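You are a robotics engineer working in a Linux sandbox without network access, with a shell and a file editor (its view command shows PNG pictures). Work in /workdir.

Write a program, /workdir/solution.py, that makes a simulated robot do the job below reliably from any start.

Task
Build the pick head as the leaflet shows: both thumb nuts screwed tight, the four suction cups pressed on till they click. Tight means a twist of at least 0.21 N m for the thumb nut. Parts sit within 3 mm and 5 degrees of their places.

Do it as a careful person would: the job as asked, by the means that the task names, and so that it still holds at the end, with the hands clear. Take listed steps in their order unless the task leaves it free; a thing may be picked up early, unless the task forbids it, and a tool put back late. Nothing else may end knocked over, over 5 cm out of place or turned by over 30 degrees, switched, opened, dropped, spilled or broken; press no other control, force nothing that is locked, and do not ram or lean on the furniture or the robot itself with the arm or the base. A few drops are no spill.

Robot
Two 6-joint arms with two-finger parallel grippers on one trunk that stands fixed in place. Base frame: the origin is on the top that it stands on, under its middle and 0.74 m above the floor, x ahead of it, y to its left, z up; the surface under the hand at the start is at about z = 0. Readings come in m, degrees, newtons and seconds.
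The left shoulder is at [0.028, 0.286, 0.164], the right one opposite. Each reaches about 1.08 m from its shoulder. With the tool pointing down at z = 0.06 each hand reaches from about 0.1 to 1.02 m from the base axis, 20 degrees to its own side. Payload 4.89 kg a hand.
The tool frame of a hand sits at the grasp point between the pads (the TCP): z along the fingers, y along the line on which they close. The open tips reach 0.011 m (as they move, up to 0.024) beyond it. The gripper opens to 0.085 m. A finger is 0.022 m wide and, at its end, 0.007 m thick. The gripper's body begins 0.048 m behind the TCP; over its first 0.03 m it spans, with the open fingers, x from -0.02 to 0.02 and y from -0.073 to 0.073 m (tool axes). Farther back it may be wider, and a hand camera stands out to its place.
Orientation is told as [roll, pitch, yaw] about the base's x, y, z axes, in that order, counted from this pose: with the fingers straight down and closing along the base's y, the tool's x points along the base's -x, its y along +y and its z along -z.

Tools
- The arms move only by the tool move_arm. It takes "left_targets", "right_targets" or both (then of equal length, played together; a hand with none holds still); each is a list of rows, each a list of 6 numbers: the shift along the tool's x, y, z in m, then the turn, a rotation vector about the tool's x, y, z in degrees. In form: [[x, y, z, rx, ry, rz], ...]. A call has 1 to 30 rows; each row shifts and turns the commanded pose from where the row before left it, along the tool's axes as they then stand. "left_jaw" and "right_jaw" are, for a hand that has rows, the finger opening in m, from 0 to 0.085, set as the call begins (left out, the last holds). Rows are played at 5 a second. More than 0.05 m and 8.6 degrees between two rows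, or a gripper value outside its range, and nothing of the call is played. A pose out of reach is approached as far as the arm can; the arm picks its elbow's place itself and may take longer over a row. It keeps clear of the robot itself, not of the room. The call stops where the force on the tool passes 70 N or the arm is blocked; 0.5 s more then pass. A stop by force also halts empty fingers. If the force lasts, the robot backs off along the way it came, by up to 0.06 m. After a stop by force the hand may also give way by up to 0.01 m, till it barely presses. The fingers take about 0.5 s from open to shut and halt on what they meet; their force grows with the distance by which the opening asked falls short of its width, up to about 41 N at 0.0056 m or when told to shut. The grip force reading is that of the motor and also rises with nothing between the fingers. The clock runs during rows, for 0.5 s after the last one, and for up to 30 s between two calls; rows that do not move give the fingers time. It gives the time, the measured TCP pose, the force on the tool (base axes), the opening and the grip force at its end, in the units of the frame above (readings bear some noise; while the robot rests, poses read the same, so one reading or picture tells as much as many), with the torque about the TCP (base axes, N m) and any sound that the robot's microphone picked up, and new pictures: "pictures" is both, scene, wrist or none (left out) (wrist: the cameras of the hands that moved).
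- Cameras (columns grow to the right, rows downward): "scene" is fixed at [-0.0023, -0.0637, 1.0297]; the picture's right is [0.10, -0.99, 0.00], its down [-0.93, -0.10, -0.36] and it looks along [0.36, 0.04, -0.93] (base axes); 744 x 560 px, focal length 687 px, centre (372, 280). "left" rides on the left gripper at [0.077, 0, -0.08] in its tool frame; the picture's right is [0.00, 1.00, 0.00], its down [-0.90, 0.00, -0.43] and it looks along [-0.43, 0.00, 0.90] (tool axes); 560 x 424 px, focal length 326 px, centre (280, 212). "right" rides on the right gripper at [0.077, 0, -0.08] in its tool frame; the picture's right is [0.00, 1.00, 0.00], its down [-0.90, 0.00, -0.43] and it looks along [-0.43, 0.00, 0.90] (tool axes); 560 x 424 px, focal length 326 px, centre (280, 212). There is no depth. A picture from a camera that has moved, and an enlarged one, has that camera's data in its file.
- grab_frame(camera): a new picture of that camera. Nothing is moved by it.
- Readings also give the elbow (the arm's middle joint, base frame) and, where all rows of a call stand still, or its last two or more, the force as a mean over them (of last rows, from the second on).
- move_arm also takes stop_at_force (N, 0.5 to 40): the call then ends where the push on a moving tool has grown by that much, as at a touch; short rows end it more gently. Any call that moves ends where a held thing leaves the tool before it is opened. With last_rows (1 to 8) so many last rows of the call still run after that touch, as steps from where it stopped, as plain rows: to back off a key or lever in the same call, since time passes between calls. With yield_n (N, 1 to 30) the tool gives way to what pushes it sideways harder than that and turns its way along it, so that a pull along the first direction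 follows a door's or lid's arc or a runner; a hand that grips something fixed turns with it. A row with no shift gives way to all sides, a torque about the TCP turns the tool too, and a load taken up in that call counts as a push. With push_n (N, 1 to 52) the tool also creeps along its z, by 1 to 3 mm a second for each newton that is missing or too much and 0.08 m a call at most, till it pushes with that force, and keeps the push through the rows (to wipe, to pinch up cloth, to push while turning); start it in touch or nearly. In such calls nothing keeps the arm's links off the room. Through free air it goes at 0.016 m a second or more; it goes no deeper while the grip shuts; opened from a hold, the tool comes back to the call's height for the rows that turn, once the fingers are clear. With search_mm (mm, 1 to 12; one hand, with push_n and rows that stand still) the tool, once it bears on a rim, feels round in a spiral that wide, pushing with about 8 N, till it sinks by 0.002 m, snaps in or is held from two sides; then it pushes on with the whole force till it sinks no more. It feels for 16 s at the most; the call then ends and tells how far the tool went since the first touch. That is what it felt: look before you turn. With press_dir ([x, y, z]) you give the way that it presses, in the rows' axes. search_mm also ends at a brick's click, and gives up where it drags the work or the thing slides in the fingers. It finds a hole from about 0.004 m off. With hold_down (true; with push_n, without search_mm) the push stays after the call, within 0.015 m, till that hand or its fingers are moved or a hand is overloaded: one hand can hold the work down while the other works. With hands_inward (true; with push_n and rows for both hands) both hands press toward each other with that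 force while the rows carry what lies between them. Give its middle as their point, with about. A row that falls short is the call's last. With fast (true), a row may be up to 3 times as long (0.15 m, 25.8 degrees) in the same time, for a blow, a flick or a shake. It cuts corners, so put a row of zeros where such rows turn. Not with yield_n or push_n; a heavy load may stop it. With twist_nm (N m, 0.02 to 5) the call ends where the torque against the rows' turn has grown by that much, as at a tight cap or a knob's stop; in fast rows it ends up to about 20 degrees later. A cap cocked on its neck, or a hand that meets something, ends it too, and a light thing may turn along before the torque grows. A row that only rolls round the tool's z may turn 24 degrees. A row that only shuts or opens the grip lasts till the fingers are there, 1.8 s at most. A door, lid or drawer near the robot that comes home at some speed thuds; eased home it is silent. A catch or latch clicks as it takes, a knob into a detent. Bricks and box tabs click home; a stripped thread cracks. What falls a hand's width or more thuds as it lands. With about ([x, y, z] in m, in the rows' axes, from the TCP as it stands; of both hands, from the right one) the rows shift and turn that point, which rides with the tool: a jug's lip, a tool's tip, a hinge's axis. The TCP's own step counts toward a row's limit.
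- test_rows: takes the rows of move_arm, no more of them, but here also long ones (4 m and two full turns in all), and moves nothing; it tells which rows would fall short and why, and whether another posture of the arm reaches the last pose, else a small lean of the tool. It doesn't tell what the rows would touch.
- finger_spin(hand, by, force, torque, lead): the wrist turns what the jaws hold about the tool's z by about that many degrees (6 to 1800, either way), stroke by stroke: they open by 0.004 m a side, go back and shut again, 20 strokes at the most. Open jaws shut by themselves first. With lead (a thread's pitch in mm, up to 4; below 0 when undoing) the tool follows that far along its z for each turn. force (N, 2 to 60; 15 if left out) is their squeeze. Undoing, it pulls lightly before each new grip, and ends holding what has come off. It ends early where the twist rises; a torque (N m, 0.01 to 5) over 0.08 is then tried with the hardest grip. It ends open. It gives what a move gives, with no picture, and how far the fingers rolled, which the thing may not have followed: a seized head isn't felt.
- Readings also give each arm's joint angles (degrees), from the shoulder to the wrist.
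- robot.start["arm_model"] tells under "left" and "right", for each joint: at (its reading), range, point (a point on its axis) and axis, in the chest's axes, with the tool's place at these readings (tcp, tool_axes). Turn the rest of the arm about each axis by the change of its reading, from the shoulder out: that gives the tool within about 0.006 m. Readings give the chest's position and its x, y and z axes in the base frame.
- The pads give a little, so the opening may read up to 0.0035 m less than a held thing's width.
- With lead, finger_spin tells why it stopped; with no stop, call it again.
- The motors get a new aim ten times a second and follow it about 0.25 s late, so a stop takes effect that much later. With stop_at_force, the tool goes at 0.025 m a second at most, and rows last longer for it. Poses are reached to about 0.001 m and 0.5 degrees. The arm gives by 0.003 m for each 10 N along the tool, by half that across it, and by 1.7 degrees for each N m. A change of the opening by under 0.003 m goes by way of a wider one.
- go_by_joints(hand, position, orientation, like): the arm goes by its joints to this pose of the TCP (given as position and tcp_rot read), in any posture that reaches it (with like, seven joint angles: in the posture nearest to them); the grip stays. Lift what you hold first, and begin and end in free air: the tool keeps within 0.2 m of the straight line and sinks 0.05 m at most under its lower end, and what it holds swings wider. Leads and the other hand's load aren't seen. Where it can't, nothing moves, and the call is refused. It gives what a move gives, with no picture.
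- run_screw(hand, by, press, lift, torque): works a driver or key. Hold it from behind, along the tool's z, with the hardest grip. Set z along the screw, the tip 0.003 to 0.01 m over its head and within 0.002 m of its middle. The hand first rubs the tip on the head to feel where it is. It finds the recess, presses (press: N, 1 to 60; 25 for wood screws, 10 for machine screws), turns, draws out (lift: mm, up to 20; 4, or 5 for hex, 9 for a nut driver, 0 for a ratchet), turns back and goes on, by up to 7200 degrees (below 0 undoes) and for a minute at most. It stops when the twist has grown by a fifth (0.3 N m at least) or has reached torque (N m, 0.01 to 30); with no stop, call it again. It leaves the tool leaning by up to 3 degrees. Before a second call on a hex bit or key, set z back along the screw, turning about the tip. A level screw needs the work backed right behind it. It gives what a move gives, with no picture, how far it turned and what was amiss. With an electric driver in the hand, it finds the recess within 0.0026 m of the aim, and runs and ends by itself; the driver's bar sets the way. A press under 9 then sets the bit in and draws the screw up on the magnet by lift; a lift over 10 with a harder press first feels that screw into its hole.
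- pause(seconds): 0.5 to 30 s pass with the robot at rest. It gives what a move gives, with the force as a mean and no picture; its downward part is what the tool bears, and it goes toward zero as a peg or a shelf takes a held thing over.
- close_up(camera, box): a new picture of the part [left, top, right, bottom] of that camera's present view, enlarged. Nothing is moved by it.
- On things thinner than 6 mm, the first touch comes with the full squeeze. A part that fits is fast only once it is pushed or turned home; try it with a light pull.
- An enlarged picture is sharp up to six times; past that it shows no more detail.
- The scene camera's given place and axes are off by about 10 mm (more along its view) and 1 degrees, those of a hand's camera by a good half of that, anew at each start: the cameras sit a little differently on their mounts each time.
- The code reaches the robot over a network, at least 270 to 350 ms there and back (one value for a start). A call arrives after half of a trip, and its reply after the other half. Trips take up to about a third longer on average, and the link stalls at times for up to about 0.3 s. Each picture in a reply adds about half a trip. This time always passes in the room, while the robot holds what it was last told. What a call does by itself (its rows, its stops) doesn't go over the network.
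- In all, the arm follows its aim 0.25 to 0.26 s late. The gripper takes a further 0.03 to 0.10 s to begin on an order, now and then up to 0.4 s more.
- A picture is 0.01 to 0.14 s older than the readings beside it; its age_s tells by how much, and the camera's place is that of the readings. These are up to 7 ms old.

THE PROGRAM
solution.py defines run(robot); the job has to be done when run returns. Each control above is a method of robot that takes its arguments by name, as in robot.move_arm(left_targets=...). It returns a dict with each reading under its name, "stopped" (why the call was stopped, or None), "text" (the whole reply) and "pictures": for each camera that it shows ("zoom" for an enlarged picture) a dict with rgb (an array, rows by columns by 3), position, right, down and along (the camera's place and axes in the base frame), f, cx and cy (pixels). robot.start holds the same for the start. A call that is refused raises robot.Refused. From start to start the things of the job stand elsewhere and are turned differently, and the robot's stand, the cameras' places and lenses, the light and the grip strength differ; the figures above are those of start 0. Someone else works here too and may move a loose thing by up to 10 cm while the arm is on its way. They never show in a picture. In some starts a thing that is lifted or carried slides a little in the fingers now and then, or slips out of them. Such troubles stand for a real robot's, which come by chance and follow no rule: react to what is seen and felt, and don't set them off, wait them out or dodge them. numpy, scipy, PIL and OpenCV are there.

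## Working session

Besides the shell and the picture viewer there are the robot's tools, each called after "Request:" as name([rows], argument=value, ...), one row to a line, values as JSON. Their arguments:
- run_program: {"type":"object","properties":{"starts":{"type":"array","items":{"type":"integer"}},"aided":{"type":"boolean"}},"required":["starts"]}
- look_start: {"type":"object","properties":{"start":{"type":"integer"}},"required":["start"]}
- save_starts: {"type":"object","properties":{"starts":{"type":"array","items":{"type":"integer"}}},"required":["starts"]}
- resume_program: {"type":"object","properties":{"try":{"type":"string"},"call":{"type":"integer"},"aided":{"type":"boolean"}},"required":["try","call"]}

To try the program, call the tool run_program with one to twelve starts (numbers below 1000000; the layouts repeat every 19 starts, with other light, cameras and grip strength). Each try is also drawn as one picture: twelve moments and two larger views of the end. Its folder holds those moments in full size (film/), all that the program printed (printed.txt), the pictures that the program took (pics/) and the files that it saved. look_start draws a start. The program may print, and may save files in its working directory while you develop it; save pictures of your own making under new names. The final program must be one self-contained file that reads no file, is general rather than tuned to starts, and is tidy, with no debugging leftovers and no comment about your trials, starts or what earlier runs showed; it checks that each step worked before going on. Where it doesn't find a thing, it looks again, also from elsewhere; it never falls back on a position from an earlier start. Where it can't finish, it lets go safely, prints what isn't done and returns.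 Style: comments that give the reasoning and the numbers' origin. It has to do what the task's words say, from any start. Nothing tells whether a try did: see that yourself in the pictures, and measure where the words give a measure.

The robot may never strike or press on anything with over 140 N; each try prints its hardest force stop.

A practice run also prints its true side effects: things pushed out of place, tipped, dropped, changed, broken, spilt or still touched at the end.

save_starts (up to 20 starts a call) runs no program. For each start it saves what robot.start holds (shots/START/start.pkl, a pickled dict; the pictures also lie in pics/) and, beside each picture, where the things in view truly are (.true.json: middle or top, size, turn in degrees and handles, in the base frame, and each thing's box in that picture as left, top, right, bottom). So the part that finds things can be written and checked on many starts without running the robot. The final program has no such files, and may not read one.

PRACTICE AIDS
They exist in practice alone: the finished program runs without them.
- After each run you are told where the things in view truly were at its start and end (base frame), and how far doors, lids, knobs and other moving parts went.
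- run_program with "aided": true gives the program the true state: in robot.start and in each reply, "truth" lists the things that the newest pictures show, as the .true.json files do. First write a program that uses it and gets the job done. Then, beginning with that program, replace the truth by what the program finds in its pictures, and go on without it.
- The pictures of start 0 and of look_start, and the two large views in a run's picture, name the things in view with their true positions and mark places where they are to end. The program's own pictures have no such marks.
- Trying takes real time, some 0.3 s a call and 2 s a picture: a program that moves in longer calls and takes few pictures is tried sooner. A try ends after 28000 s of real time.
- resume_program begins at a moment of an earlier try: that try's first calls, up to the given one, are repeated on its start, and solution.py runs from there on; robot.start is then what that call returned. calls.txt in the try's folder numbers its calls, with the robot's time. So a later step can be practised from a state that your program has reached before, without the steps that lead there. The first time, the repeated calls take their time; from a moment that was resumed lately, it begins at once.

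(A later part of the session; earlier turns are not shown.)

```bash
cd /workdir; cat src/50_bench.py src/60_hand.py
```

```text
# ------------------------------------------------------------------ the bench

class Ground:
    """A height map of whatever stands about besides the known things: leaflets, walls, others' work.

    It starts out full and is carved away: a point is free if some view saw bare bench behind it.
    """

    CELL, CORNER, SIZE = 0.004, np.array([-0.12, -1.0]), (230, 475)
    # The second last level lies just above the leaflets; the last one stands for walls.
    LEVELS = np.array([6, 12, 20, 30, 42, 56, 75, 100, 130, 165, 200, 240, 280, 9999]) * MM

    def __init__(self, shoulders):
        self.points = np.moveaxis(np.indices(self.SIZE), 0, -1) * self.CELL + self.CORNER
        x, y = np.moveaxis(self.points, -1, 0)
        self.height = np.where((x < 0.6) & (abs(y) < 0.5), *self.LEVELS[-2:])  # no wall comes nearer the robot
        # The robot hides its own feet, and nothing tall can stand where its shoulders swing.
        for radius, height in ((0.22, self.LEVELS[6]), (0.1, 0)):
            for shoulder in shoulders:
                self.height[np.hypot(x - shoulder[0], y - shoulder[1]) < radius] = height
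        self.height[np.hypot(x, y) < 0.075] = 0
        self.measure()

    def carve(self, views, known):
        for view in views:
            bare = cv2.morphologyEx(np.uint8(abs(view.tint()) < 0.15), cv2.MORPH_OPEN, np.ones((3, 3)))
            cover = view.cover(known, 0.002)  # a known thing hides only what is lower than itself
            floor = np.where(view.clear, np.where(np.isnan(cover), np.where(bare, 0, np.inf), cover), np.inf)
            for level in self.LEVELS[:-1]:
                cells = np.nonzero(self.height > level)
                points = np.c_[self.points[cells], np.full(len(cells[0]), level)]
                free = sample(floor, view.project(points), np.inf) <= level
                self.height[cells[0][free], cells[1][free]] = level
        self.erase(known)

    def erase(self, known):
        own = np.zeros(self.SIZE, np.uint8)
        for thing in known:
            for solid in thing.corners(0.005):
                cells = np.rint((solid[:, :2] - self.CORNER) / self.CELL).astype(np.int32)
                cv2.fillConvexPoly(own, cv2.convexHull(cells[:, ::-1].copy()), 1)
        self.height[own > 0] = 0
        self.measure()

    def measure(self):
        """For each level, how far aside the nearest cell lies that is higher."""
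        # Views from the front can't carve the air before a leaflet's face. The leaflets lean back by
        # 28 degrees and all else is low, so short of the walls a slope of 20 degrees bounds the heights.
        row = np.arange(self.SIZE[0])[:, None]
        behind = (row - np.maximum.accumulate(row * (self.height <= self.LEVELS[0]))) * self.CELL
        bound = np.maximum(behind / math.tan(math.radians(20)), self.LEVELS[6])
        height = np.where(self.height < self.LEVELS[-1], np.minimum(self.height, bound), self.height)
        cells = [cv2.distanceTransform(np.uint8(height <= level), cv2.DIST_L2, 5) for level in self.LEVELS[:-1]]
        self.aside = (np.clip(cells, 0.5, 100) - 0.5) * self.CELL
        # A wall may run along either side, also behind the shoulders, where the elbows swing and no camera
        # sees. It is taken to stand where the bare bench ends, less 15 mm for the elbow's coarse model.
        bare = self.points[0, (self.height <= self.LEVELS[0]).sum(0) > 8, 1]
        self.sides = bare.min() + 0.015, bare.max() - 0.015

    def aside_of(self, points):
        i, j = np.clip(np.rint((points[:, :2] - self.CORNER) / self.CELL).astype(int), 0, np.subtract(self.SIZE, 1)).T
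        return self.aside[:, i, j]

    def distance(self, points):
        above = np.maximum(points[:, 2] - self.LEVELS[1:, None], 0)
        return np.min([np.sqrt((self.aside_of(points) ** 2 + above ** 2).min(0)), points[:, 2],
                       points[:, 1] - self.sides[0], self.sides[1] - points[:, 1]], axis=0)


class Bench:
    """All that is known about the workplace."""

    def __init__(self, shoulders):
        self.ground = Ground(shoulders)
        self.body = None
        self.fixtures = []  # rack, peg board and plate rest
        self.loose = []  # the job's parts that lie about
        self.fitted = []  # the parts on the body, posed in its frame

    def assembly(self):
        if self.body is None:
            return []
        return [self.body, *(Thing(part.shape, self.body.pose @ part.pose) for part in self.fitted)]

    def things(self, but=None):
        return [thing for thing in self.assembly() + self.fixtures + self.loose if thing is not but]

    def free_seats(self, step):
        """The step's places that are still empty, as poses in the body's frame."""
        taken = [part.pose[0, 3] for part in self.fitted if part.shape is step.shape]
        return [frame(place=(x * MM, 0, step.home)) for x in step.places if x * MM not in taken]

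    def record(self, part):
        """Notes a part that was just seen: as fitted if it sits in a free seat, else as loose."""
        for seat in self.free_seats(STEP_OF[part.shape]):
            off = self.body.local(part.pose[:3, 3]) - seat[:3, 3]
            # A little tighter than the task's 3 mm and 5 degrees; no part can sit too deep.
            if math.hypot(*off[:2]) < 0.0025 and -0.005 < off[2] < 0.002 and angle(part.axis, UP) < 4:
                self.fitted.append(Thing(part.shape, seat))
                return
        # It is nothing new if it lies within a known part of its kind, or is a stud, which looks like a stem.
        alike = [thing for thing in self.things() if thing.shape is part.shape] + [self.body] * (part.shape is STEM)
        if all(thing.distance(part.middle) > 0 for thing in alike):
            self.loose.append(part)

    def is_on_body(self, part):
        x, y, z = abs(self.body.local(part.middle))
        return x < 0.115 and y < 0.025 and z > BODY.deck - 0.01

    def missing(self, shapes):
        """Those kinds of which not all parts are accounted for."""
        known = [part.shape for part in self.loose + self.fitted]
        return [shape for shape in shapes if known.count(shape) < len(STEP_OF[shape].places)]

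    def floors(self, shape, place):
        """The heights at which an upright part may stand near there: on the bench, or on or sunk in a tray."""
        heights = {0.0}
        for tray in [self.body, *self.fixtures]:
            if tray.distance(np.r_[place[:2], tray.shape.deck / 2]) < 0.02:
                heights |= {tray.shape.deck, max(tray.shape.deck - shape.shoulder, 0)}
        return sorted(heights)

    def room(self, spots):
        """How far the nearest thing is from each of these spots on the bench."""
        return np.min([self.ground.aside_of(spots)[0], *(thing.distance(spots) for thing in self.things())], axis=0)

    def gap(self, spheres, but=None):
        """The least gap between (each of a stack of) sets of spheres and all that is on the bench; exact if small."""
        centres, radii = spheres[..., :3].reshape(-1, 3), spheres[..., 3].ravel()
        gaps = self.ground.distance(centres) - radii
        low = np.flatnonzero(centres[:, 2] - radii < 0.115)  # no known thing is over 0.09 m high
        x, y, reach = centres[low, 0], centres[low, 1], radii[low] + 0.02
        for thing in self.things(but):
            middle = thing.middle
            near = low[np.maximum(abs(x - middle[0]), abs(y - middle[1])) < reach + thing.shape.radius]
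            if len(near):
                gaps[near] = np.minimum(gaps[near], thing.distance(centres[near]) - radii[near])
        return gaps.reshape(spheres.shape[:-1]).min(-1)
# -------------------------------------------------------------------- moving

# Raised high, with the shoulder swung back so that the other hand can reach in under it.
PARKED = np.radians([35, -5, 22, 60, 90, 0])
SELF_GAP = 0.035  # the arm's controller balks at some postures with less room than this
ROW_SHIFT, ROW_TURN = 0.045, math.radians(7.8)  # a little under the limits for one row
STILL = 2  # rows of rest before a picture, which may be 0.14 s old
TOUCH = 6  # newtons: ten times the force reading's noise


def straight(start, goal, stride=ROW_SHIFT):
    step = difference(goal, start)
    count = math.ceil(max(np.linalg.norm(step[:3]) / stride, np.linalg.norm(step[3:]) / ROW_TURN, 1))
    return [nudged(start, step * (i + 1) / count) for i in range(count)]


def travel_time(a, b):
    return (abs(a - b) * [3, 2.5, 2, 1.5, 1.5, 1.5]).max(-1)


class Hand:
    """One arm with its gripper and camera. While it works, the other one is parked."""

    def __init__(self, name, robot, readings, bench):
        self.name, self.robot, self.readings, self.bench = name, robot, readings, bench
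        self.linkage = Linkage(name, robot.start)
        self.parked_spheres = self.linkage.all_spheres(PARKED, WIDE_OPEN)
        self.other = None
        self.mount, self.bench_tint = CAMERA, 0.0
        self.aim, self.aim_age = self.pose, 1
        self.perch = self.aim[2, 3]  # the height at which its last free travel ended
        self.load, self.width = None, 0.0  # the held part, posed in the tool frame, and its width between the pads
        self.clicked = False
        self.mishaps = []  # postures from which something went wrong

    def reading(self, name):
        return self.readings[f"{self.name}_{name}"]

    @property
    def pose(self):
        return frame(tool_axes(*self.reading("tcp_rot")), self.reading("position"))

    @property
    def joints(self):
        return np.radians(np.delete(self.reading("joint angles"), 2))

    @property
    def opening(self):
        return self.reading("opening")

    @property
    def is_parked(self):
        return abs(self.joints - PARKED).max() < 0.05

    @property
    def held(self):
        return Thing(self.load.shape, self.pose @ self.load.pose)

    @property
    def overhead(self):
        """The way out after coming down to something."""
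        return shifted(self.aim, max(self.perch - self.aim[2, 3], 0) * UP)

    @property
    def has_grip(self):
        """Whether the opening suits the part's width; the pads give by up to 3.5 mm."""
        return -0.0045 < self.opening - self.width < 0.002

    def spheres(self):
        spheres = self.linkage.all_spheres(self.joints, round(self.opening, 3))
        return np.vstack([spheres, carry_spheres(self.held.pose, self.load.shape.spheres)]) if self.load else spheres

    def heed(self, reply, aim=None):
        """Takes in a reply. Rows count from the commanded pose, which can't be read; as each move
        ends about 0.5 mm off at random, it is estimated by a running mean."""
        self.readings.update(reply)
        self.clicked |= bool(re.search("heard:.*(snap|click)", reply["text"]))
        self.aim_age = 0 if aim is None else self.aim_age + 1
        if aim is None:
            self.aim = self.pose
        else:
            self.aim = nudged(aim, difference(self.pose, aim) / min(self.aim_age, 3))
        return reply

    def play(self, poses, jaw=None, rest=0, **options):
        """Runs through the poses and stays for some rows; the reply's "stopped" tells if it didn't."""
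        steps = [np.linalg.inv(before) @ after for before, after in itertools.pairwise([self.aim, *poses])]
        rows = [np.r_[step[:3, 3], np.degrees(rotvec(step[:3, :3]))].tolist() for step in steps] + [[0] * 6] * rest
        if jaw is not None:
            options[f"{self.name}_jaw"] = float(jaw)
        for i in range(0, len(rows), 30):
            reply = self.robot.move_arm(**{f"{self.name}_targets": rows[i:i + 30]}, **options)
            if "out of reach" in reply["text"]:
                self.heed(reply)
                self.mishaps.append(self.joints)
                raise OutOfReach(f"the {self.name} arm fell short")
            if reply["stopped"] or "push_n" in options:
                return self.heed(reply)
        return self.heed(reply, poses[-1] if len(poses) else self.aim)

    def move(self, goal, jaw=None, rest=0):
        """In a straight line, through what should be free air."""
        self.run_through(straight(self.aim, goal), jaw, rest)

    def run_through(self, poses, jaw=None, rest=0):
        if stopped := self.play(poses, jaw, rest)["stopped"]:
            raise Setback(f"the {self.name} arm stopped: {stopped}")

    def feel(self, goal, force=TOUCH):
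        """Creeps toward the goal; tells whether it touched something on the way."""
        return bool(self.play(straight(self.aim, goal, 0.004), stop_at_force=force)["stopped"])

    def press(self, force, **options):
        """Presses straight down, however the tool leans."""
        self.play([], rest=3, push_n=force, press_dir=(-self.aim[2, :3]).tolist(), **options)

    def set_jaw(self, jaw):
        self.play([], jaw, rest=1)

    def let_go(self, jaw=None):
        self.load = None
        self.set_jaw(jaw or min(self.opening + 0.008, WIDE_OPEN))
        self.move(self.overhead)

    def gaps(self, q, jaw):
        """For a stack of postures: the room to the robot itself, and to all else."""
        root, fore, wrist = self.linkage.spheres(q)
        tool = hand_spheres(round(jaw, 3))
        if self.load is not None:
            tool = np.vstack([tool, carry_spheres(self.load.pose, self.load.shape.spheres)])
        moving = np.concatenate([fore, wrist, carry_spheres(self.linkage.forward(q), tool)], -2)
        to_other = sphere_gap(np.concatenate([root, moving], -2), self.other.parked_spheres)
        return np.minimum(self.linkage.own_gap(q, round(jaw, 3)), to_other), self.bench.gap(moving)

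    def rows_between(self, a, b):
        """Postures on the straight way through joint space, each within one row of the last."""
        count = 1
        while True:
            q = np.linspace(a, b, count + 1)
            poses = self.linkage.forward(q)
            shift = np.linalg.norm(np.diff(poses[:, :3, 3], axis=0), axis=1).max()
            twist = Rotation.from_matrix(poses[1:, :3, :3] @ np.swapaxes(poses[:-1, :3, :3], 1, 2)).magnitude().max()
            excess = max(shift / ROW_SHIFT, twist / ROW_TURN, abs(q[1] - q[0]).max() / 0.3)
            if excess <= 1:
                return q[1:]
            count = math.ceil(count * excess)

    def route(self, goal, jaw):
        """A clear way to the goal posture, or None. Low ways come first: what slips out falls less far."""
        ends = np.array([self.joints, goal])
        own_room, end_room = self.gaps(ends, jaw)
        own_room = min(SELF_GAP, own_room.min() - 0.003)
        poses = self.linkage.forward(ends)
        in_front = frame(FINGERS_DOWN, (0.36, -0.15 * self.linkage.side, 0))
        for detour, height in itertools.product((False, True), (0, 0.1, 0.14, 0.2, 0.27, 0.34, 0.42)):
            stops = np.array([poses[0], *[in_front] * detour, poses[1]])
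            stops[:, 2, 3] = np.maximum(stops[:, 2, 3], height)
            q, able = self.linkage.inverse(stops, spare=0)
            if detour:
                q[1, 5] = ends[:, 5].mean()
            if able.all():
                corners = [ends[0], *q, ends[1]]
                legs = [self.rows_between(a, b) for a, b in itertools.pairwise(corners) if abs(a - b).max() > 1e-4]
                path = np.vstack(legs or [ends[1]])
                own_gap, gap = self.gaps(path, jaw)
                # 15 mm of room are wanted, but near an end that has less, only a steady gain on the way aside.
                away = np.linalg.norm(self.linkage.forward(path)[:, None, :2, 3] - poses[:, :2, 3], axis=-1)
                room = np.minimum(0.015, (end_room - 0.002 + 0.1 * away).min(1))
                if own_gap.min() >= own_room and (gap >= room).all():
                    return path
        return None

    def follow(self, path, jaw=None, rest=0):
        try:
            self.run_through(self.linkage.forward(path), jaw, rest)
        finally:
            self.perch = self.aim[2, 3]

    def travel(self, goal, jaw=None, rest=0):
        self.other.park()
        q, able = self.linkage.inverse(goal, spare=0.01)
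        path = self.route(q, max(self.opening, jaw or 0)) if able else None
        if path is None:
            self.mishaps.append(q)
            raise OutOfReach(f"there is no clear way for the {self.name} arm")
        self.follow(path, jaw, rest)

    def park(self):
        if not self.is_parked:
            path = self.route(PARKED, self.opening)
            if path is None:
                raise OutOfReach(f"there is no clear way to park the {self.name} arm")
            self.follow(path)

    def effort(self, q):
        """Roughly the seconds that it takes to get to each posture, parking the other arm included."""
        return travel_time(q, self.joints) + 5 * (not self.other.is_parked)

    def wariness(self, q):
        """An added cost for postures like those from which something went wrong."""
        return sum(15 * np.exp(-(abs(q - bad).max(-1) / 0.4) ** 2) for bad in self.mishaps)

    def picture(self, picture):
        return View(self, self.pose, cv2.GaussianBlur(picture["rgb"], (0, 0), 0.7), picture["f"],
                    np.array([picture["cx"], picture["cy"]]) - 0.5,
                    np.vstack([self.spheres(), self.other.spheres(), MAST]))

    def look(self):
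        reply = self.robot.grab_frame(camera=self.name)
        view = self.picture(reply["pictures"][self.name])
        # The bench's blue fills most of a view; its tint differs from camera to camera.
        blues = blueness(view.rgb)[view.clear]
        blues = blues[(blues > 0.15) & (blues < 0.75)]
        if len(blues) > 0.25 * view.clear.size:
            self.bench_tint = float(np.median(blues))
        return view

    def zoom(self, view, point, radius):
        """An enlargement of the present view round a point. Past six times it would gain nothing."""
        size = np.array(view.rgb.shape[1::-1])
        half = size / 2 * np.clip(2 * radius / view.grain(point) / size[1], 1 / 6, 1)
        middle = np.clip(view.project(point), half, size - half)
        box_ = np.rint(np.r_[middle - half, middle + half]).astype(int).tolist()
        return self.picture(self.robot.close_up(camera=self.name, box=box_)["pictures"]["zoom"])

    def measure_load(self, view):
        """Corrects how the held part sits in the fingers, where it may have slid.

        One camera judges distance poorly, so a bolder guess has to fit clearly better: the part has
        kept its place, or slid the way its weight pulls, or shifted and turned anyhow between the pads.
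        """
        held, tool, shape = self.held, self.pose, self.load.shape
        zoom = [replace(self.zoom(view, held.middle, shape.radius + 0.012), robot=np.empty((0, 4)))]
        half, tip = self.width / 2 + 0.0063, tip_reach(self.width)
        fingers = [Thing(FINGER, tool @ frame(place=(0, y, tip))) for y in (-half, half)]
        level = unit(np.cross(tool[:3, 1], UP))
        axes = np.c_[level, tool[:3, 1], np.cross(level, tool[:3, 1])]
        tilted = [posed(shape, held.middle, turn(axes[:, 1], tilt) @ held.pose[:3, :3])
                  for tilt in span(24, math.degrees(min(0.07, 0.0025 / shape.radius)))]
        finder = Finder(shape, zoom, held.middle, shape.radius + 0.012, fingers)
        kept = likeness(fit(held, zoom, spread(0.00015, 0.3), fingers, (0.5, 0.25)), zoom, fingers), held
        slid = finder.among([held], shifts((0, 0, 0.012), axes), spread((0.00015, 0.0003, 0.003), 0.3, axes))
        turned = finder.among(tilted, shifts((0.01, 0, 0.012), axes), spread((0.002, 0.0003, 0.003), (0.3, 4, 0.3), axes))
        options = [kept, *((like - doubt, seen) for (like, seen), doubt in ((slid, 0.08), (turned, 0.16)) if like > FAINT)]
        self.load.pose = np.linalg.inv(tool) @ max(options, key=first)[1].pose


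def look_at(hands, target, distance, slant=25, unlike=()):
    """Takes a view of the target from about that distance and slant, with one of the hands.

    It picks the handiest place with a free line of sight, turned away from the views in `unlike`.
    """
    options = []
    choices = grid((1, 1.3, 1.7), {slant, 0, 25, 45}, range(0, 360, 15))
    axes = np.array([tool_axes(0, 25.5 - s, yaw) for _, s, yaw in choices])
    eyes = target - distance * choices[:, :1] * (axes @ CAMERA[:3, 2])
    poses = np.array([frame(a, eye - a @ CAMERA[:3, 3]) for a, eye in zip(axes, eyes)])
    drawback = 20 * (choices[:, 0] - 1) + 0.2 * abs(choices[:, 1] - slant)
    for view in unlike:
        apart = Rotation.from_matrix(axes @ view.tool[:3, :3].T).magnitude()
        drawback += 20 * np.maximum(0, 1 - apart / math.radians(90))
    for hand in hands:
        q, able = hand.linkage.inverse(poses)
        cost = drawback + hand.effort(q) + hand.wariness(q)
        options += [(cost[i], hand, q[i], eyes[i]) for i in np.flatnonzero(able)]
    for _, hand, q, eye in sorted(options, key=first):
        sight = chain(target + 0.03 * unit(eye - target), eye, 0.0, 24)
        robot = np.vstack([*hand.linkage.spheres(q), hand.other.parked_spheres, MAST])
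        own_gap, gap = hand.gaps(q[None], WIDE_OPEN)
        if own_gap[0] < SELF_GAP or gap[0] < 0.02 or sphere_gap(sight, robot) < 0.01:
            continue
        try:
            hand.travel(hand.linkage.forward(q), None if hand.load else WIDE_OPEN, STILL)
        except OutOfReach:
            continue
        return hand.look()
    raise OutOfReach("there is no place to look from")
```

```bash
cd /workdir; cat src/70_survey.py src/80_plan.py
```

```text
# ------------------------------------------------------------------ the survey

FAR, NEAR = 0.42, 0.21  # viewing distances: with the fingers above the leaflets, and for exact work
TRAYS = (RACK, BOARD, BODY)  # parts may lie on these


def signs(view, shapes, known):
    """How much each pixel suggests one of these parts (0 to 1), or NaN where it can't tell."""
    trays = [thing for thing in known if thing.shape in TRAYS]
    parts = [thing for thing in known if thing.shape in SMALL]
    body = [thing for thing in known if thing.shape is BODY]  # its fittings and studs have the parts' colours
    heights = view.cover(body, 0.003)
    hidden = (~view.clear | ~np.isnan(view.cover(parts, 0.003)) | (heights > BODY.deck + MM)
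              | (heights > 0) & np.isnan(view.cover(body, 0, decks=True)))
    if STEM not in shapes:
        sign = view.hue(shapes[0]) > 1
    else:
        # A stem mirrors its surroundings. On the bench it is a little greyer than that and slim ...
        width = round(0.013 / (view.eye[2] / view.focal)) * 2 + 1
        sign = (-view.tint() / 0.25).clip(0, 1)
        bulk = cv2.morphologyEx(np.uint8(sign > 0.5), cv2.MORPH_OPEN, disc(width))
        sign[(cv2.dilate(bulk, disc(9)) > 0) | ~np.isnan(view.cover(known, 0.003))] = np.nan
        # ... and on top of a larger thing it is darker or lighter than that.
        for tray in trays:
            top = ~np.isnan(view.cover([tray], -0.003, decks=True)) & ~hidden
            if top.any():
                light = np.log(view.rgb[top, 1] + 4.0)
                sign[top] = (abs(light - np.median(light)) / 0.7).clip(0, 0.6)
    return np.where(hidden, np.float32(np.nan), sign)


def hunches(views, shapes, known, area):
    """How strongly the views agree on signs of such a part, and where; the likeliest first."""
    cell = 0.003
    places = np.stack(np.meshgrid(np.arange(*area[:2], cell), np.arange(*area[2:], cell),
                                  np.array([8, 18, 28, 40, 52, 64]) * MM), -1).astype(np.float32)
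    votes, count = np.zeros((2, *places.shape[:-1]), np.float32)
    for view in views:
        sign = sample(signs(view, shapes, known), view.project(places), np.nan)
        votes += np.nan_to_num(sign)
        count += ~np.isnan(sign)
    votes = ndimage.gaussian_filter(votes / (count + 0.5) * (count > 1), (1.2, 1.2, 0))
    for thing in known:
        if thing.shape in TRAYS:
            votes[thing.distance(places - 0.005 * UP) < -0.001] = 0
    peaks = (votes == ndimage.maximum_filter(votes, (7, 7, 11))) & (votes > (0.3 if STEM in shapes else 0.45))
    return sorted(zip(votes[peaks], places[peaks].astype(float)), key=first, reverse=True)


def best_views(views, point, count):
    """The sharpest few views of a point, from different directions."""
    chosen = []
    for view in sorted((view for view in views if view.shows(point)), key=lambda view: math.dist(view.eye, point)):
        if all(angle(view.eye - point, other.eye - point) > 10 for other in chosen):
            chosen.append(view)
    return chosen[:count]


class Lookout:
    """Finds things with the hand cameras and keeps the bench's record true."""

    def __init__(self, hands, bench):
        self.hands, self.bench = hands, bench
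        self.blanks = []  # places that were examined in vain

    def survey(self):
        bench, matches = self.bench, []
        bench.body = self.find_body()
        self.calibrate(FAR, matches)
        views = [match.view for match in matches]
        bench.ground.carve(views, bench.things())
        views += self.sweep(self.area(), views)
        self.calibrate(NEAR, matches)
        for shape in (RACK, BOARD):
            tray = find_flat(shape, views, self.area())
            if confirm(tray, best_views(views, tray.middle, 5), bench.things()):
                bench.fixtures.append(tray)
        self.spot_plate(views, self.area())
        bench.fixtures += [Thing(REST, shifted(plate.pose, -REST.height * UP))
                           for plate in bench.loose if plate.pose[2, 3] > REST.height / 2]
        bench.ground.carve(views, bench.things())
        self.spot_parts(views, self.area())

    def area(self):
        """Where the job's things may be: in front of the robot, on both sides of the body."""
        y = self.bench.body.middle[1]
        return 0.0, 0.6, y - 0.47, y + 0.47

    def sight_body(self, view, x, y, reach):
        """The body as this one view shows it, which may come from an uncalibrated camera; or None."""
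        body = find_flat(BODY, [view], (x - reach, x + reach, y - reach, y + reach))
        body = fit(body, [view], spread(0.01, (1, 1, 5)))
        if body.pose[1, 0] < 0:
            body.pose = body.pose @ frame(turn(UP, 180))
        return body if likeness(body, [view]) > SURE else None

    def find_body(self):
        for x, y in itertools.product((0.3, 0.4, 0.2), (-0.1, -0.35, 0.15, 0.4)):
            with contextlib.suppress(Setback):
                if seen := self.sight_body(look_at(self.hands, np.array([x, y, 0]), FAR, slant=0), x, y, 0.35):
                    heading = unit(seen.pose[:3, 0] * [1, 1, 0])
                    return Thing(BODY, frame(np.c_[heading, np.cross(UP, heading), UP], seen.middle * [1, 1, 0]))
        raise GiveUp("the body is nowhere to be seen")

    def calibrate(self, distance, matches):
        """Learns where each camera sits on its hand from two more views of the body; adds to the matches.

        Turning the hand tells a shifted camera from a shifted body; near and far views together
        tell a shifted camera from a turned one.
        """
        body = self.bench.body
        for hand in sorted(self.hands, key=lambda hand: hand.is_parked):
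            wanted, tried = len(matches) + 2, []
            for _ in range(5):
                with contextlib.suppress(Setback):
                    tried.append(view := look_at([hand], body.middle, distance, unlike=tried))
                    if seen := self.sight_body(view, *body.middle[:2], 0.15):
                        matches.append(Match(view, seen, view.marks(seen, [seen]), 2))
                if len(matches) == wanted:
                    break
            else:
                raise GiveUp(f"the {hand.name} camera can't be calibrated")
        for _ in range(2):
            solve(body, matches, body.pose, STANDING, self.hands)
            matches[:] = [Match(match.view, body, match.view.marks(body, [body]), 2) for match in matches]

    def sweep(self, area, views=(), slant=0):
        """Yields new views until each spot in the area has been seen twice, or can't be seen."""
        x, y = np.meshgrid(np.arange(*area[:2], 0.02), np.arange(*area[2:], 0.02))
        spots, views = np.dstack([x, y, 0 * x]), list(views)
        wanted = np.full(x.shape, 2.0)
        for foot, radius in [(hand.linkage.base, 0.1) for hand in self.hands] + [((0, 0), 0.08)]:
            wanted[np.hypot(x - foot[0], y - foot[1]) < radius] = 0
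        for view in views:
            wanted -= view.shows(spots) & (view.grain(spots) < 1.5 * MM)
        while (ndimage.uniform_filter(wanted.clip(0, 1), 3) > 0.6).any():
            at = min(self.hands, key=lambda hand: hand.is_parked).pose[:3, 3]
            urge = (ndimage.gaussian_filter(wanted.clip(0), 4, mode="constant") * (wanted > 0)
                    / (0.2 + np.hypot(x - at[0], y - at[1]) ** 2))
            target = spots[np.unravel_index(urge.argmax(), x.shape)]
            wanted -= np.linalg.norm(spots - target, axis=-1) < 0.05
            tried = [view for view in views if math.dist(view.eye[:2], target[:2]) < 0.08]
            with contextlib.suppress(Setback):
                views.append(look_at(self.hands, target, FAR, slant, tried))
                wanted -= views[-1].shows(spots) & (views[-1].grain(spots) < 1.5 * MM)
                self.bench.ground.carve(views[-1:], self.bench.things())
                yield views[-1]

    def spot_plate(self, views, area):
        """Finds the plate if it is missing: on its rest, on the bench, or, if it fell, askew on something."""
        bench, options = self.bench, []
        for floor in (REST.height, 0, RACK.deck, STEP_OF[PLATE].home, 0.072) if bench.missing([PLATE]) else ():
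            plate = find_flat(PLATE, views, area, floor)
            near = best_views(views, plate.middle, 5)
            options.append(likeliest([fit(plate, near, tie, bench.things()) for tie in (STANDING, spread(0.01, 5))],
                                     near, bench.things()))
            if options[-1][0] > 0.8:
                break
        like, plate = max(options, key=first, default=(0, None))
        if like > SURE:
            bench.record(plate)

    def spot_parts(self, views, area):
        """Finds the missing small parts: first those that stand upright, then the odd ones from close by."""
        bench, doubts = self.bench, []

        def wanted(place, shapes):
            explained = any(part.distance(place) < 0.008 for part in bench.loose)
            return [] if explained else bench.missing(shapes)

        for shapes in filter(bench.missing, KINDS):
            for vote, place in hunches(views, shapes, bench.things(), area)[:14]:
                if not wanted(place, shapes):
                    continue
                near = best_views(views, place, 4)
                like, part = max((Finder(shape, near, place, 0.07, bench.things()).upright(bench.floors(shape, place))
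                                  for shape in bench.missing(shapes)), key=first)
                if like > SURE:
                    bench.record(part)
                else:
                    blanks = sum(math.dist(place, blank) < 0.015 for blank in self.blanks)
                    doubts.append((vote + like - 0.3 * blanks, place, shapes))
        doubts.sort(key=first, reverse=True)
        for shapes in KINDS:
            for place in [place for _, place, kind in doubts if kind is shapes][:5]:
                if wanted(place, shapes):
                    with contextlib.suppress(OutOfReach):
                        self.examine(place, bench.missing(shapes))
        bench.ground.carve(views, bench.things())

    def examine(self, place, shapes, likely=()):
        """Looks closely for one of these parts there, from two sides; if one half shows, from two more."""
        views, self.blanks = [], [*self.blanks, place]
        for _ in range(2):
            zooms = []
            for _ in range(2):
                views.append(look_at(self.hands, place, NEAR, slant=30, unlike=views))
                zooms.append(views[-1].hand.zoom(views[-1], place, max(0.06, shapes[0].radius)))
            like, part = self.identify(zooms, place, shapes, likely)
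            if not 0.4 < like <= SURE:
                break
            place = part.middle
        if like > SURE:
            self.blanks.pop()
            self.bench.record(part)
        self.bench.ground.carve(views, self.bench.things())

    def identify(self, zooms, place, shapes, likely):
        """What lies at the place, and its likeness. The less likely an attitude, the better it has to fit."""
        known, options = self.bench.things(), []
        finders = [Finder(shape, zooms, place, 0.07, known) for shape in shapes if shape in SMALL]
        for part in likely:
            seen = fit(part, zooms, spread(0.002, 2), known)
            options.append((likeness(seen, zooms, known) + SURE - FAINT, seen))
        for finder in finders:
            like, seen = finder.at_rest(self.bench.floors(finder.shape, place), 0.028)
            tipped = settle_askew(seen, zooms, known, 6)
            options += [(like, seen), (likeness(tipped, zooms, known) - 0.1, tipped)]
        if max(options, key=first)[0] <= SURE:
            # It may lean on a thing near by, anywhere up to that thing's top.
            top = max([0, *(thing.corners()[..., 2].max() for thing in known if thing.distance(place) < 0.02)])
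            floors = [z for z in np.arange(0, top + MM, 0.012) if -0.06 < z - place[2] < 0.015]
            options += [finder.askew(floors or [0]) for finder in finders]
        return max(options, key=first)

    def recheck(self, part, view):
        """Corrects the poses of a part and its neighbours from close by; forgets the part if it isn't there."""
        bench, others = self.bench, self.bench.things(but=part)
        zoom = [view.hand.zoom(view, part.middle, part.shape.radius + 0.012)]
        there = confirm(part, zoom, others)
        if part.shape in SMALL:  # from afar, some look much the same however they rest
            finder = Finder(part.shape, zoom, part.middle, part.shape.radius + 0.012, others)
            like, seen = finder.at_rest([part.corners()[..., 2].min()], 0.008)
            if like > max(SURE, likeness(part, zoom, others) + 0.1):
                part.pose, there = seen.pose, True
        for other in bench.loose:
            if other is not part and other.distance(part.middle) < 0.05:
                confirm(other, [view], bench.things(but=other))
        if not there:
            bench.loose.remove(part)
        return there

    def review(self, place):
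        """After a setback: looks round that place, forgets the parts that are gone and finds missing ones."""
        bench, views = self.bench, []
        place = np.r_[place[:2], 0.02]
        area = (place[0] - 0.2, place[0] + 0.2, place[1] - 0.2, place[1] + 0.2)
        for _ in range(3):
            with contextlib.suppress(OutOfReach):
                views.append(look_at(self.hands, place, 0.3, unlike=views))
        if bench.body.distance(place) < 0.1 and not self.track_body(views):
            self.refind_body()
        bench.loose = [part for part in bench.loose
                       if part.distance(place) > 0.05 or confirm(part, views, bench.things(but=part))]
        if views:
            self.spot_plate(views, area)
            self.spot_parts(views, area)

    def search_all(self, slant):
        views = list(self.sweep(self.area(), slant=slant))
        self.spot_plate(views, self.area())
        self.spot_parts(views, self.area())

    def track_body(self, views, others=()):
        """The body isn't fastened, so its pose is refreshed whenever it is in sight; tells if it was."""
        # Seen end-on, the body's own edges say little about its place lengthwise, but its bushes' rims do.
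        body = Thing(copy.copy(BODY), self.bench.body.pose)
        rims = [ring(10.8, 45, part.pose[0, 3] / MM) for part in self.bench.fitted if part.shape is BUSH]
        body.shape.marks = np.vstack([BODY.marks, *rims])
        seen = confirm(body, views, [*self.bench.things(), *others])
        self.bench.body.pose = body.pose
        return seen

    def refind_body(self):
        """Finds the body after it was moved, keeping which of its ends is which."""
        body, views = self.bench.body, []
        hands = [hand for hand in self.hands if hand.load] or self.hands
        x, y, _ = body.middle
        for ahead in (0, 0.1, -0.1, 0):  # a held plate covers the middle of each view
            with contextlib.suppress(OutOfReach):
                views.append(look_at(hands, body.middle + ahead * X, 0.36, unlike=views))
                seen = find_flat(BODY, views, (x - 0.25, x + 0.25, y - 0.25, y + 0.25))
                if len(views) > 1 and confirm(seen, views, [seen]):
                    body.pose = seen.pose @ frame(turn(UP, 180 * (seen.pose[:3, 0] @ body.pose[:3, 0] < 0)))
                    return
        raise Setback("the body isn't to be seen")


# ------------------------------------------------------------- choosing grips
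# Flaws and efforts are weighed against each other as seconds of detour that it is worth to avoid them.

HOVER = 0.065  # the hand looks and travels this far above a grip: clear of a standing stem
MOST_LEAN, LEAN_FLAW = 62, 0.15  # degrees from the vertical, and the flaw for each
CLEAR = 0.0012  # the least gap at the fingers: the errors of seeing and of moving together
MARGINS = ((0.0, 12), (0.0015, 4), (0.004, 0))  # room to spare round the fingers, and its flaw


@dataclass
class Grip:
    """A way to hold a part between the pads."""
    pose: np.ndarray  # the tool's, in the part's frame
    width: float
    flaw: float


@dataclass
class Stance:
    """A tool pose that a hand can come down to from above."""
    hand: Hand
    pose: np.ndarray
    jaw: float
    flaw: float
    cost: float  # the flaw and the effort
    grip: Grip = None

    @property
    def hover(self):
        return shifted(self.pose, HOVER * UP)


def grips_round(point, width, turns):
    """Tool poses round a point of a part, and their flaws: the tips reach past it, and the pads may be aside."""
    depth, aside = grid((10, 7, 5, 3, 2, 1, 0, -1, -2), (0, -2, 2, -4, 4, -6.5, 6.5, -9, 9)).T
    offsets = np.c_[aside * MM, 0 * aside, tip_reach(width) - depth * MM]
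    poses = [frame(axes, point - axes @ offset) for axes in np.array(turns) @ FINGERS_DOWN for offset in offsets]
    return np.array(poses), np.tile(abs(aside) + (10 - depth) / 2, len(turns))


def on_pads(poses, width, points, margin):
    x, _, z = np.moveaxis(carry(np.linalg.inv(poses), points), -1, 0)
    return (abs(x) < PAD_HALF_WIDTH + margin) & (z < tip_reach(width) + margin)


@functools.cache
def grips(shape):
    found = []
    for rank, (bottom, top, width) in enumerate(np.array(STEP_OF[shape].bands) * MM):
        band = np.linspace(bottom, top, 25)[:, None] * UP
        poses, flaws = grips_round(band.mean(0), width, [turn(Y, tilt) for tilt in range(-165, 181, 15)])
        share = on_pads(poses, width, band, -MM).mean(1)
        # Where the part is wider than the band, as at the stem's collar, the pads must keep off it.
        wider = [(x * math.sqrt(radius ** 2 - width ** 2 / 4), 0, z) for *_, radius, low, high in shape.solids
                 if radius > width / 2 + MM for z in (low, high) for x in span(1, 0.25)]
        good = (share * (top - bottom) > 0.003) & ~on_pads(poses, width, np.reshape(wider, (-1, 3)), 0.0015).any(1)
        found += [Grip(poses[i], width, flaws[i] + 15 * (1 - share[i]) + 10 * rank) for i in np.flatnonzero(good)]
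    if shape is not PLATE:  # what has rolled against something can still be taken by its ends, if a little askew
        turns = [turn(X, side + nod) @ turn(UP, yaw) for side, nod, yaw in grid((-90, 90), span(10, 10), span(10, 10))]
        poses, flaws = grips_round(shape.height / 2 * UP, shape.height, turns)
        flaws += 10 + 20 * np.hypot(*poses[:, :2, 1].T)
        good = on_pads(poses, shape.height, [0 * UP, shape.height * UP], -0.5 * MM).all(1)
        found += [Grip(poses[i], shape.height, flaws[i]) for i in np.flatnonzero(good)]
    return found


def spun(shape, poses):
    """All poses in which the part looks as it does in these. For a lying one, some have a level y axis."""
    spins = np.array([frame(turn(UP, yaw)) for yaw in range(0, 360, 180 if shape is PLATE else 15)])
    level = []
    for pose in poses:
        x, y, _ = axis = pose[:3, 2]
        if shape is not PLATE and angle(axis, UP) > 3:
            pose = frame(turn(UP, math.degrees(math.atan2(y, x))) @ turn(Y, angle(axis, UP)), pose[:3, 3])
        level.append(pose @ spins)
    return np.vstack(level)


def lean_flaw(heights, tip):
    """From the third rows of tool poses; infinite if the tool leans too far or digs a pad's corner into the bench."""
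    x, _, z, tcp = np.moveaxis(heights, -1, 0)
    lean = np.degrees(np.arccos(np.clip(-z, -1, 1)))
    return np.where((lean < MOST_LEAN) & (tcp + tip * z - PAD_HALF_WIDTH * abs(x) > CLEAR), LEAN_FLAW * lean, np.inf)


def rate_fingers(bench, poses, width, but):
    """For each tool pose: its flaw (infinite if the gripper has no room there) and the opening to come with."""
    lean = lean_flaw(poses[:, 2], tip_reach(width))
    flaw, jaw = np.full((2, len(poses)), np.inf)
    todo = np.flatnonzero(np.isfinite(lean))
    for margin, margin_flaw in MARGINS:
        # The margin widens each sphere but not downward. The second height is for what overhangs the tips.
        for height in (0, 0.015):
            if len(todo):
                spheres = carry_spheres(poses[todo], grip_spheres(width, jaw_for(width, margin)))
                todo = todo[bench.gap(spheres + [0, 0, height + margin, margin], but) > CLEAR]
        flaw[todo], jaw[todo] = margin_flaw, jaw_for(width, margin)
    return flaw + lean, jaw


def rate_arm(hand, poses, width, flaw):
    """Adds the arm's flaws in coming down to these tool poses; also returns its postures above them."""
    q, able = hand.linkage.inverse(np.array([poses, shifted(poses, HOVER * UP)]))
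    flaw = np.where(able.all(0), flaw + hand.wariness(q[0]), np.inf)
    todo = np.flatnonzero(np.isfinite(flaw))
    if len(todo):
        own_gap, hover_gap = hand.gaps(q[1, todo], WIDE_OPEN)
        own_gap = np.minimum(own_gap, hand.linkage.own_gap(q[0, todo], width))
        arm_gap = hand.bench.gap(np.concatenate(hand.linkage.spheres(q[0, todo])[1:], -2))
        flaw[todo] += np.where((own_gap > 0.005) & (hover_gap > 0) & (arm_gap > 0.008),
                               500 * np.maximum(SELF_GAP + 0.005 - own_gap, 0), np.inf)
    return flaw, q[1]


def pick_stances(hands, part, targets):
    """Yields stances for picking the part up with a grip that also serves to put it at one of the targets.

    The most promising grips come first, and it ends when the rest can't be much better.
    """
    bench, options = hands[0].bench, grips(part.shape)
    sources, goals = spun(part.shape, [part.pose]), spun(part.shape, targets)
    poses, tips = np.array([grip.pose for grip in options]), np.array([tip_reach(grip.width) for grip in options])
    bounds = [grip.flaw for grip in options] + sum(
        lean_flaw(np.unique(ends[:, 2].round(4), axis=0) @ poses, tips[:, None]).min(1) for ends in (sources, goals))
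    least = np.inf
    while bounds.min() + 3 < least:
        grip = options[bounds.argmin()]
        # Grips of the same tilt are much alike: for the fingers within 2.4 mm, for the arm within 10 mm.
        apart = abs(poses - grip.pose).max((1, 2))
        bounds[apart < 0.0024] = np.inf
        at_source, jaw = rate_fingers(bench, sources @ grip.pose, grip.width, part)
        if grip.flaw + at_source.min() >= least:
            continue
        picks = [(hand, *rate_arm(hand, sources @ grip.pose, grip.width, at_source)) for hand in hands]
        picks = [pick for pick in picks if np.isfinite(pick[1].min())]
        if not picks:
            bounds[apart < 0.01] = np.inf
            continue
        at_goal, _ = rate_fingers(bench, goals @ grip.pose, grip.width, part)
        for hand, pick_flaw, pick_q in picks:
            place_flaw, place_q = rate_arm(hand, goals @ grip.pose, grip.width, at_goal)
            flaw = grip.flaw + pick_flaw[:, None] + place_flaw
            cost = flaw + hand.effort(pick_q)[:, None] + travel_time(pick_q[:, None], place_q)
            at = np.unravel_index(cost.argmin(), cost.shape)
            if np.isfinite(cost[at]):
                least = min(least, flaw[at])
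                yield Stance(hand, sources[at[0]] @ grip.pose, jaw[at[0]], flaw[at], cost[at], grip)


def plan_pick(hands, part, targets):
    return min(itertools.islice(pick_stances(hands, part, targets), 40), key=lambda stance: stance.cost, default=None)


def plan_place(hand, targets):
    """The best stance for putting the held part at one of the targets; or None."""
    poses = spun(hand.load.shape, targets) @ np.linalg.inv(hand.load.pose)
    flaw, jaw = rate_fingers(hand.bench, poses, hand.width, None)
    flaw, q = rate_arm(hand, poses, hand.width, flaw)
    cost = flaw + hand.effort(q)
    i = cost.argmin()
    return Stance(hand, poses[i], jaw[i], flaw[i], cost[i]) if np.isfinite(cost[i]) else None


def resting_places(hands, shape, near, seats):
    """Yields sets of poses in which to set a part down in the open for a better grip, the best set first."""
    bench = hands[0].bench
    if shape is PLATE:
        yield from ([shifted(rest.pose, REST.height * UP)] for rest in bench.fixtures if rest.shape is REST)
        return
    # A leaning hand needs a wide berth, also from the robot's own mast and shoulders.
    spots = grid(np.arange(0.2, 0.5, 0.02), span(0.4, 0.02), [0.0])
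    room = bench.room(spots) - shape.radius
    cost = np.linalg.norm(spots - near, axis=1) + abs(spots[:, 1]) - 10 * np.minimum(room, 0.06)
    chosen = []
    for i in np.argsort(cost):
        if room[i] > 0.015 and len(chosen) < 4 and all(math.dist(spots[i], other) > 0.09 for other in chosen):
            chosen.append(spots[i])
    if chosen:
        if shape is not STEM:  # its foot is too small to stand it on
            yield [frame(place=spot) for spot in chosen]
        lying = [resting(shape, spot, yaw, STEP_OF[shape].lie) for spot in chosen for yaw in range(0, 360, 60)]
        handy = [part for part in lying if seats and any(pick_stances(hands, part, seats))]
        # Let go 2 mm early, it leaves more room for the pads' corners.
        yield from ([shifted(part.pose, 0.002 * UP) for part in parts] for parts in (handy, lying) if parts)
        if shape is not STEM:
            yield [resting(shape, spot, 0, 180).pose for spot in chosen]
```

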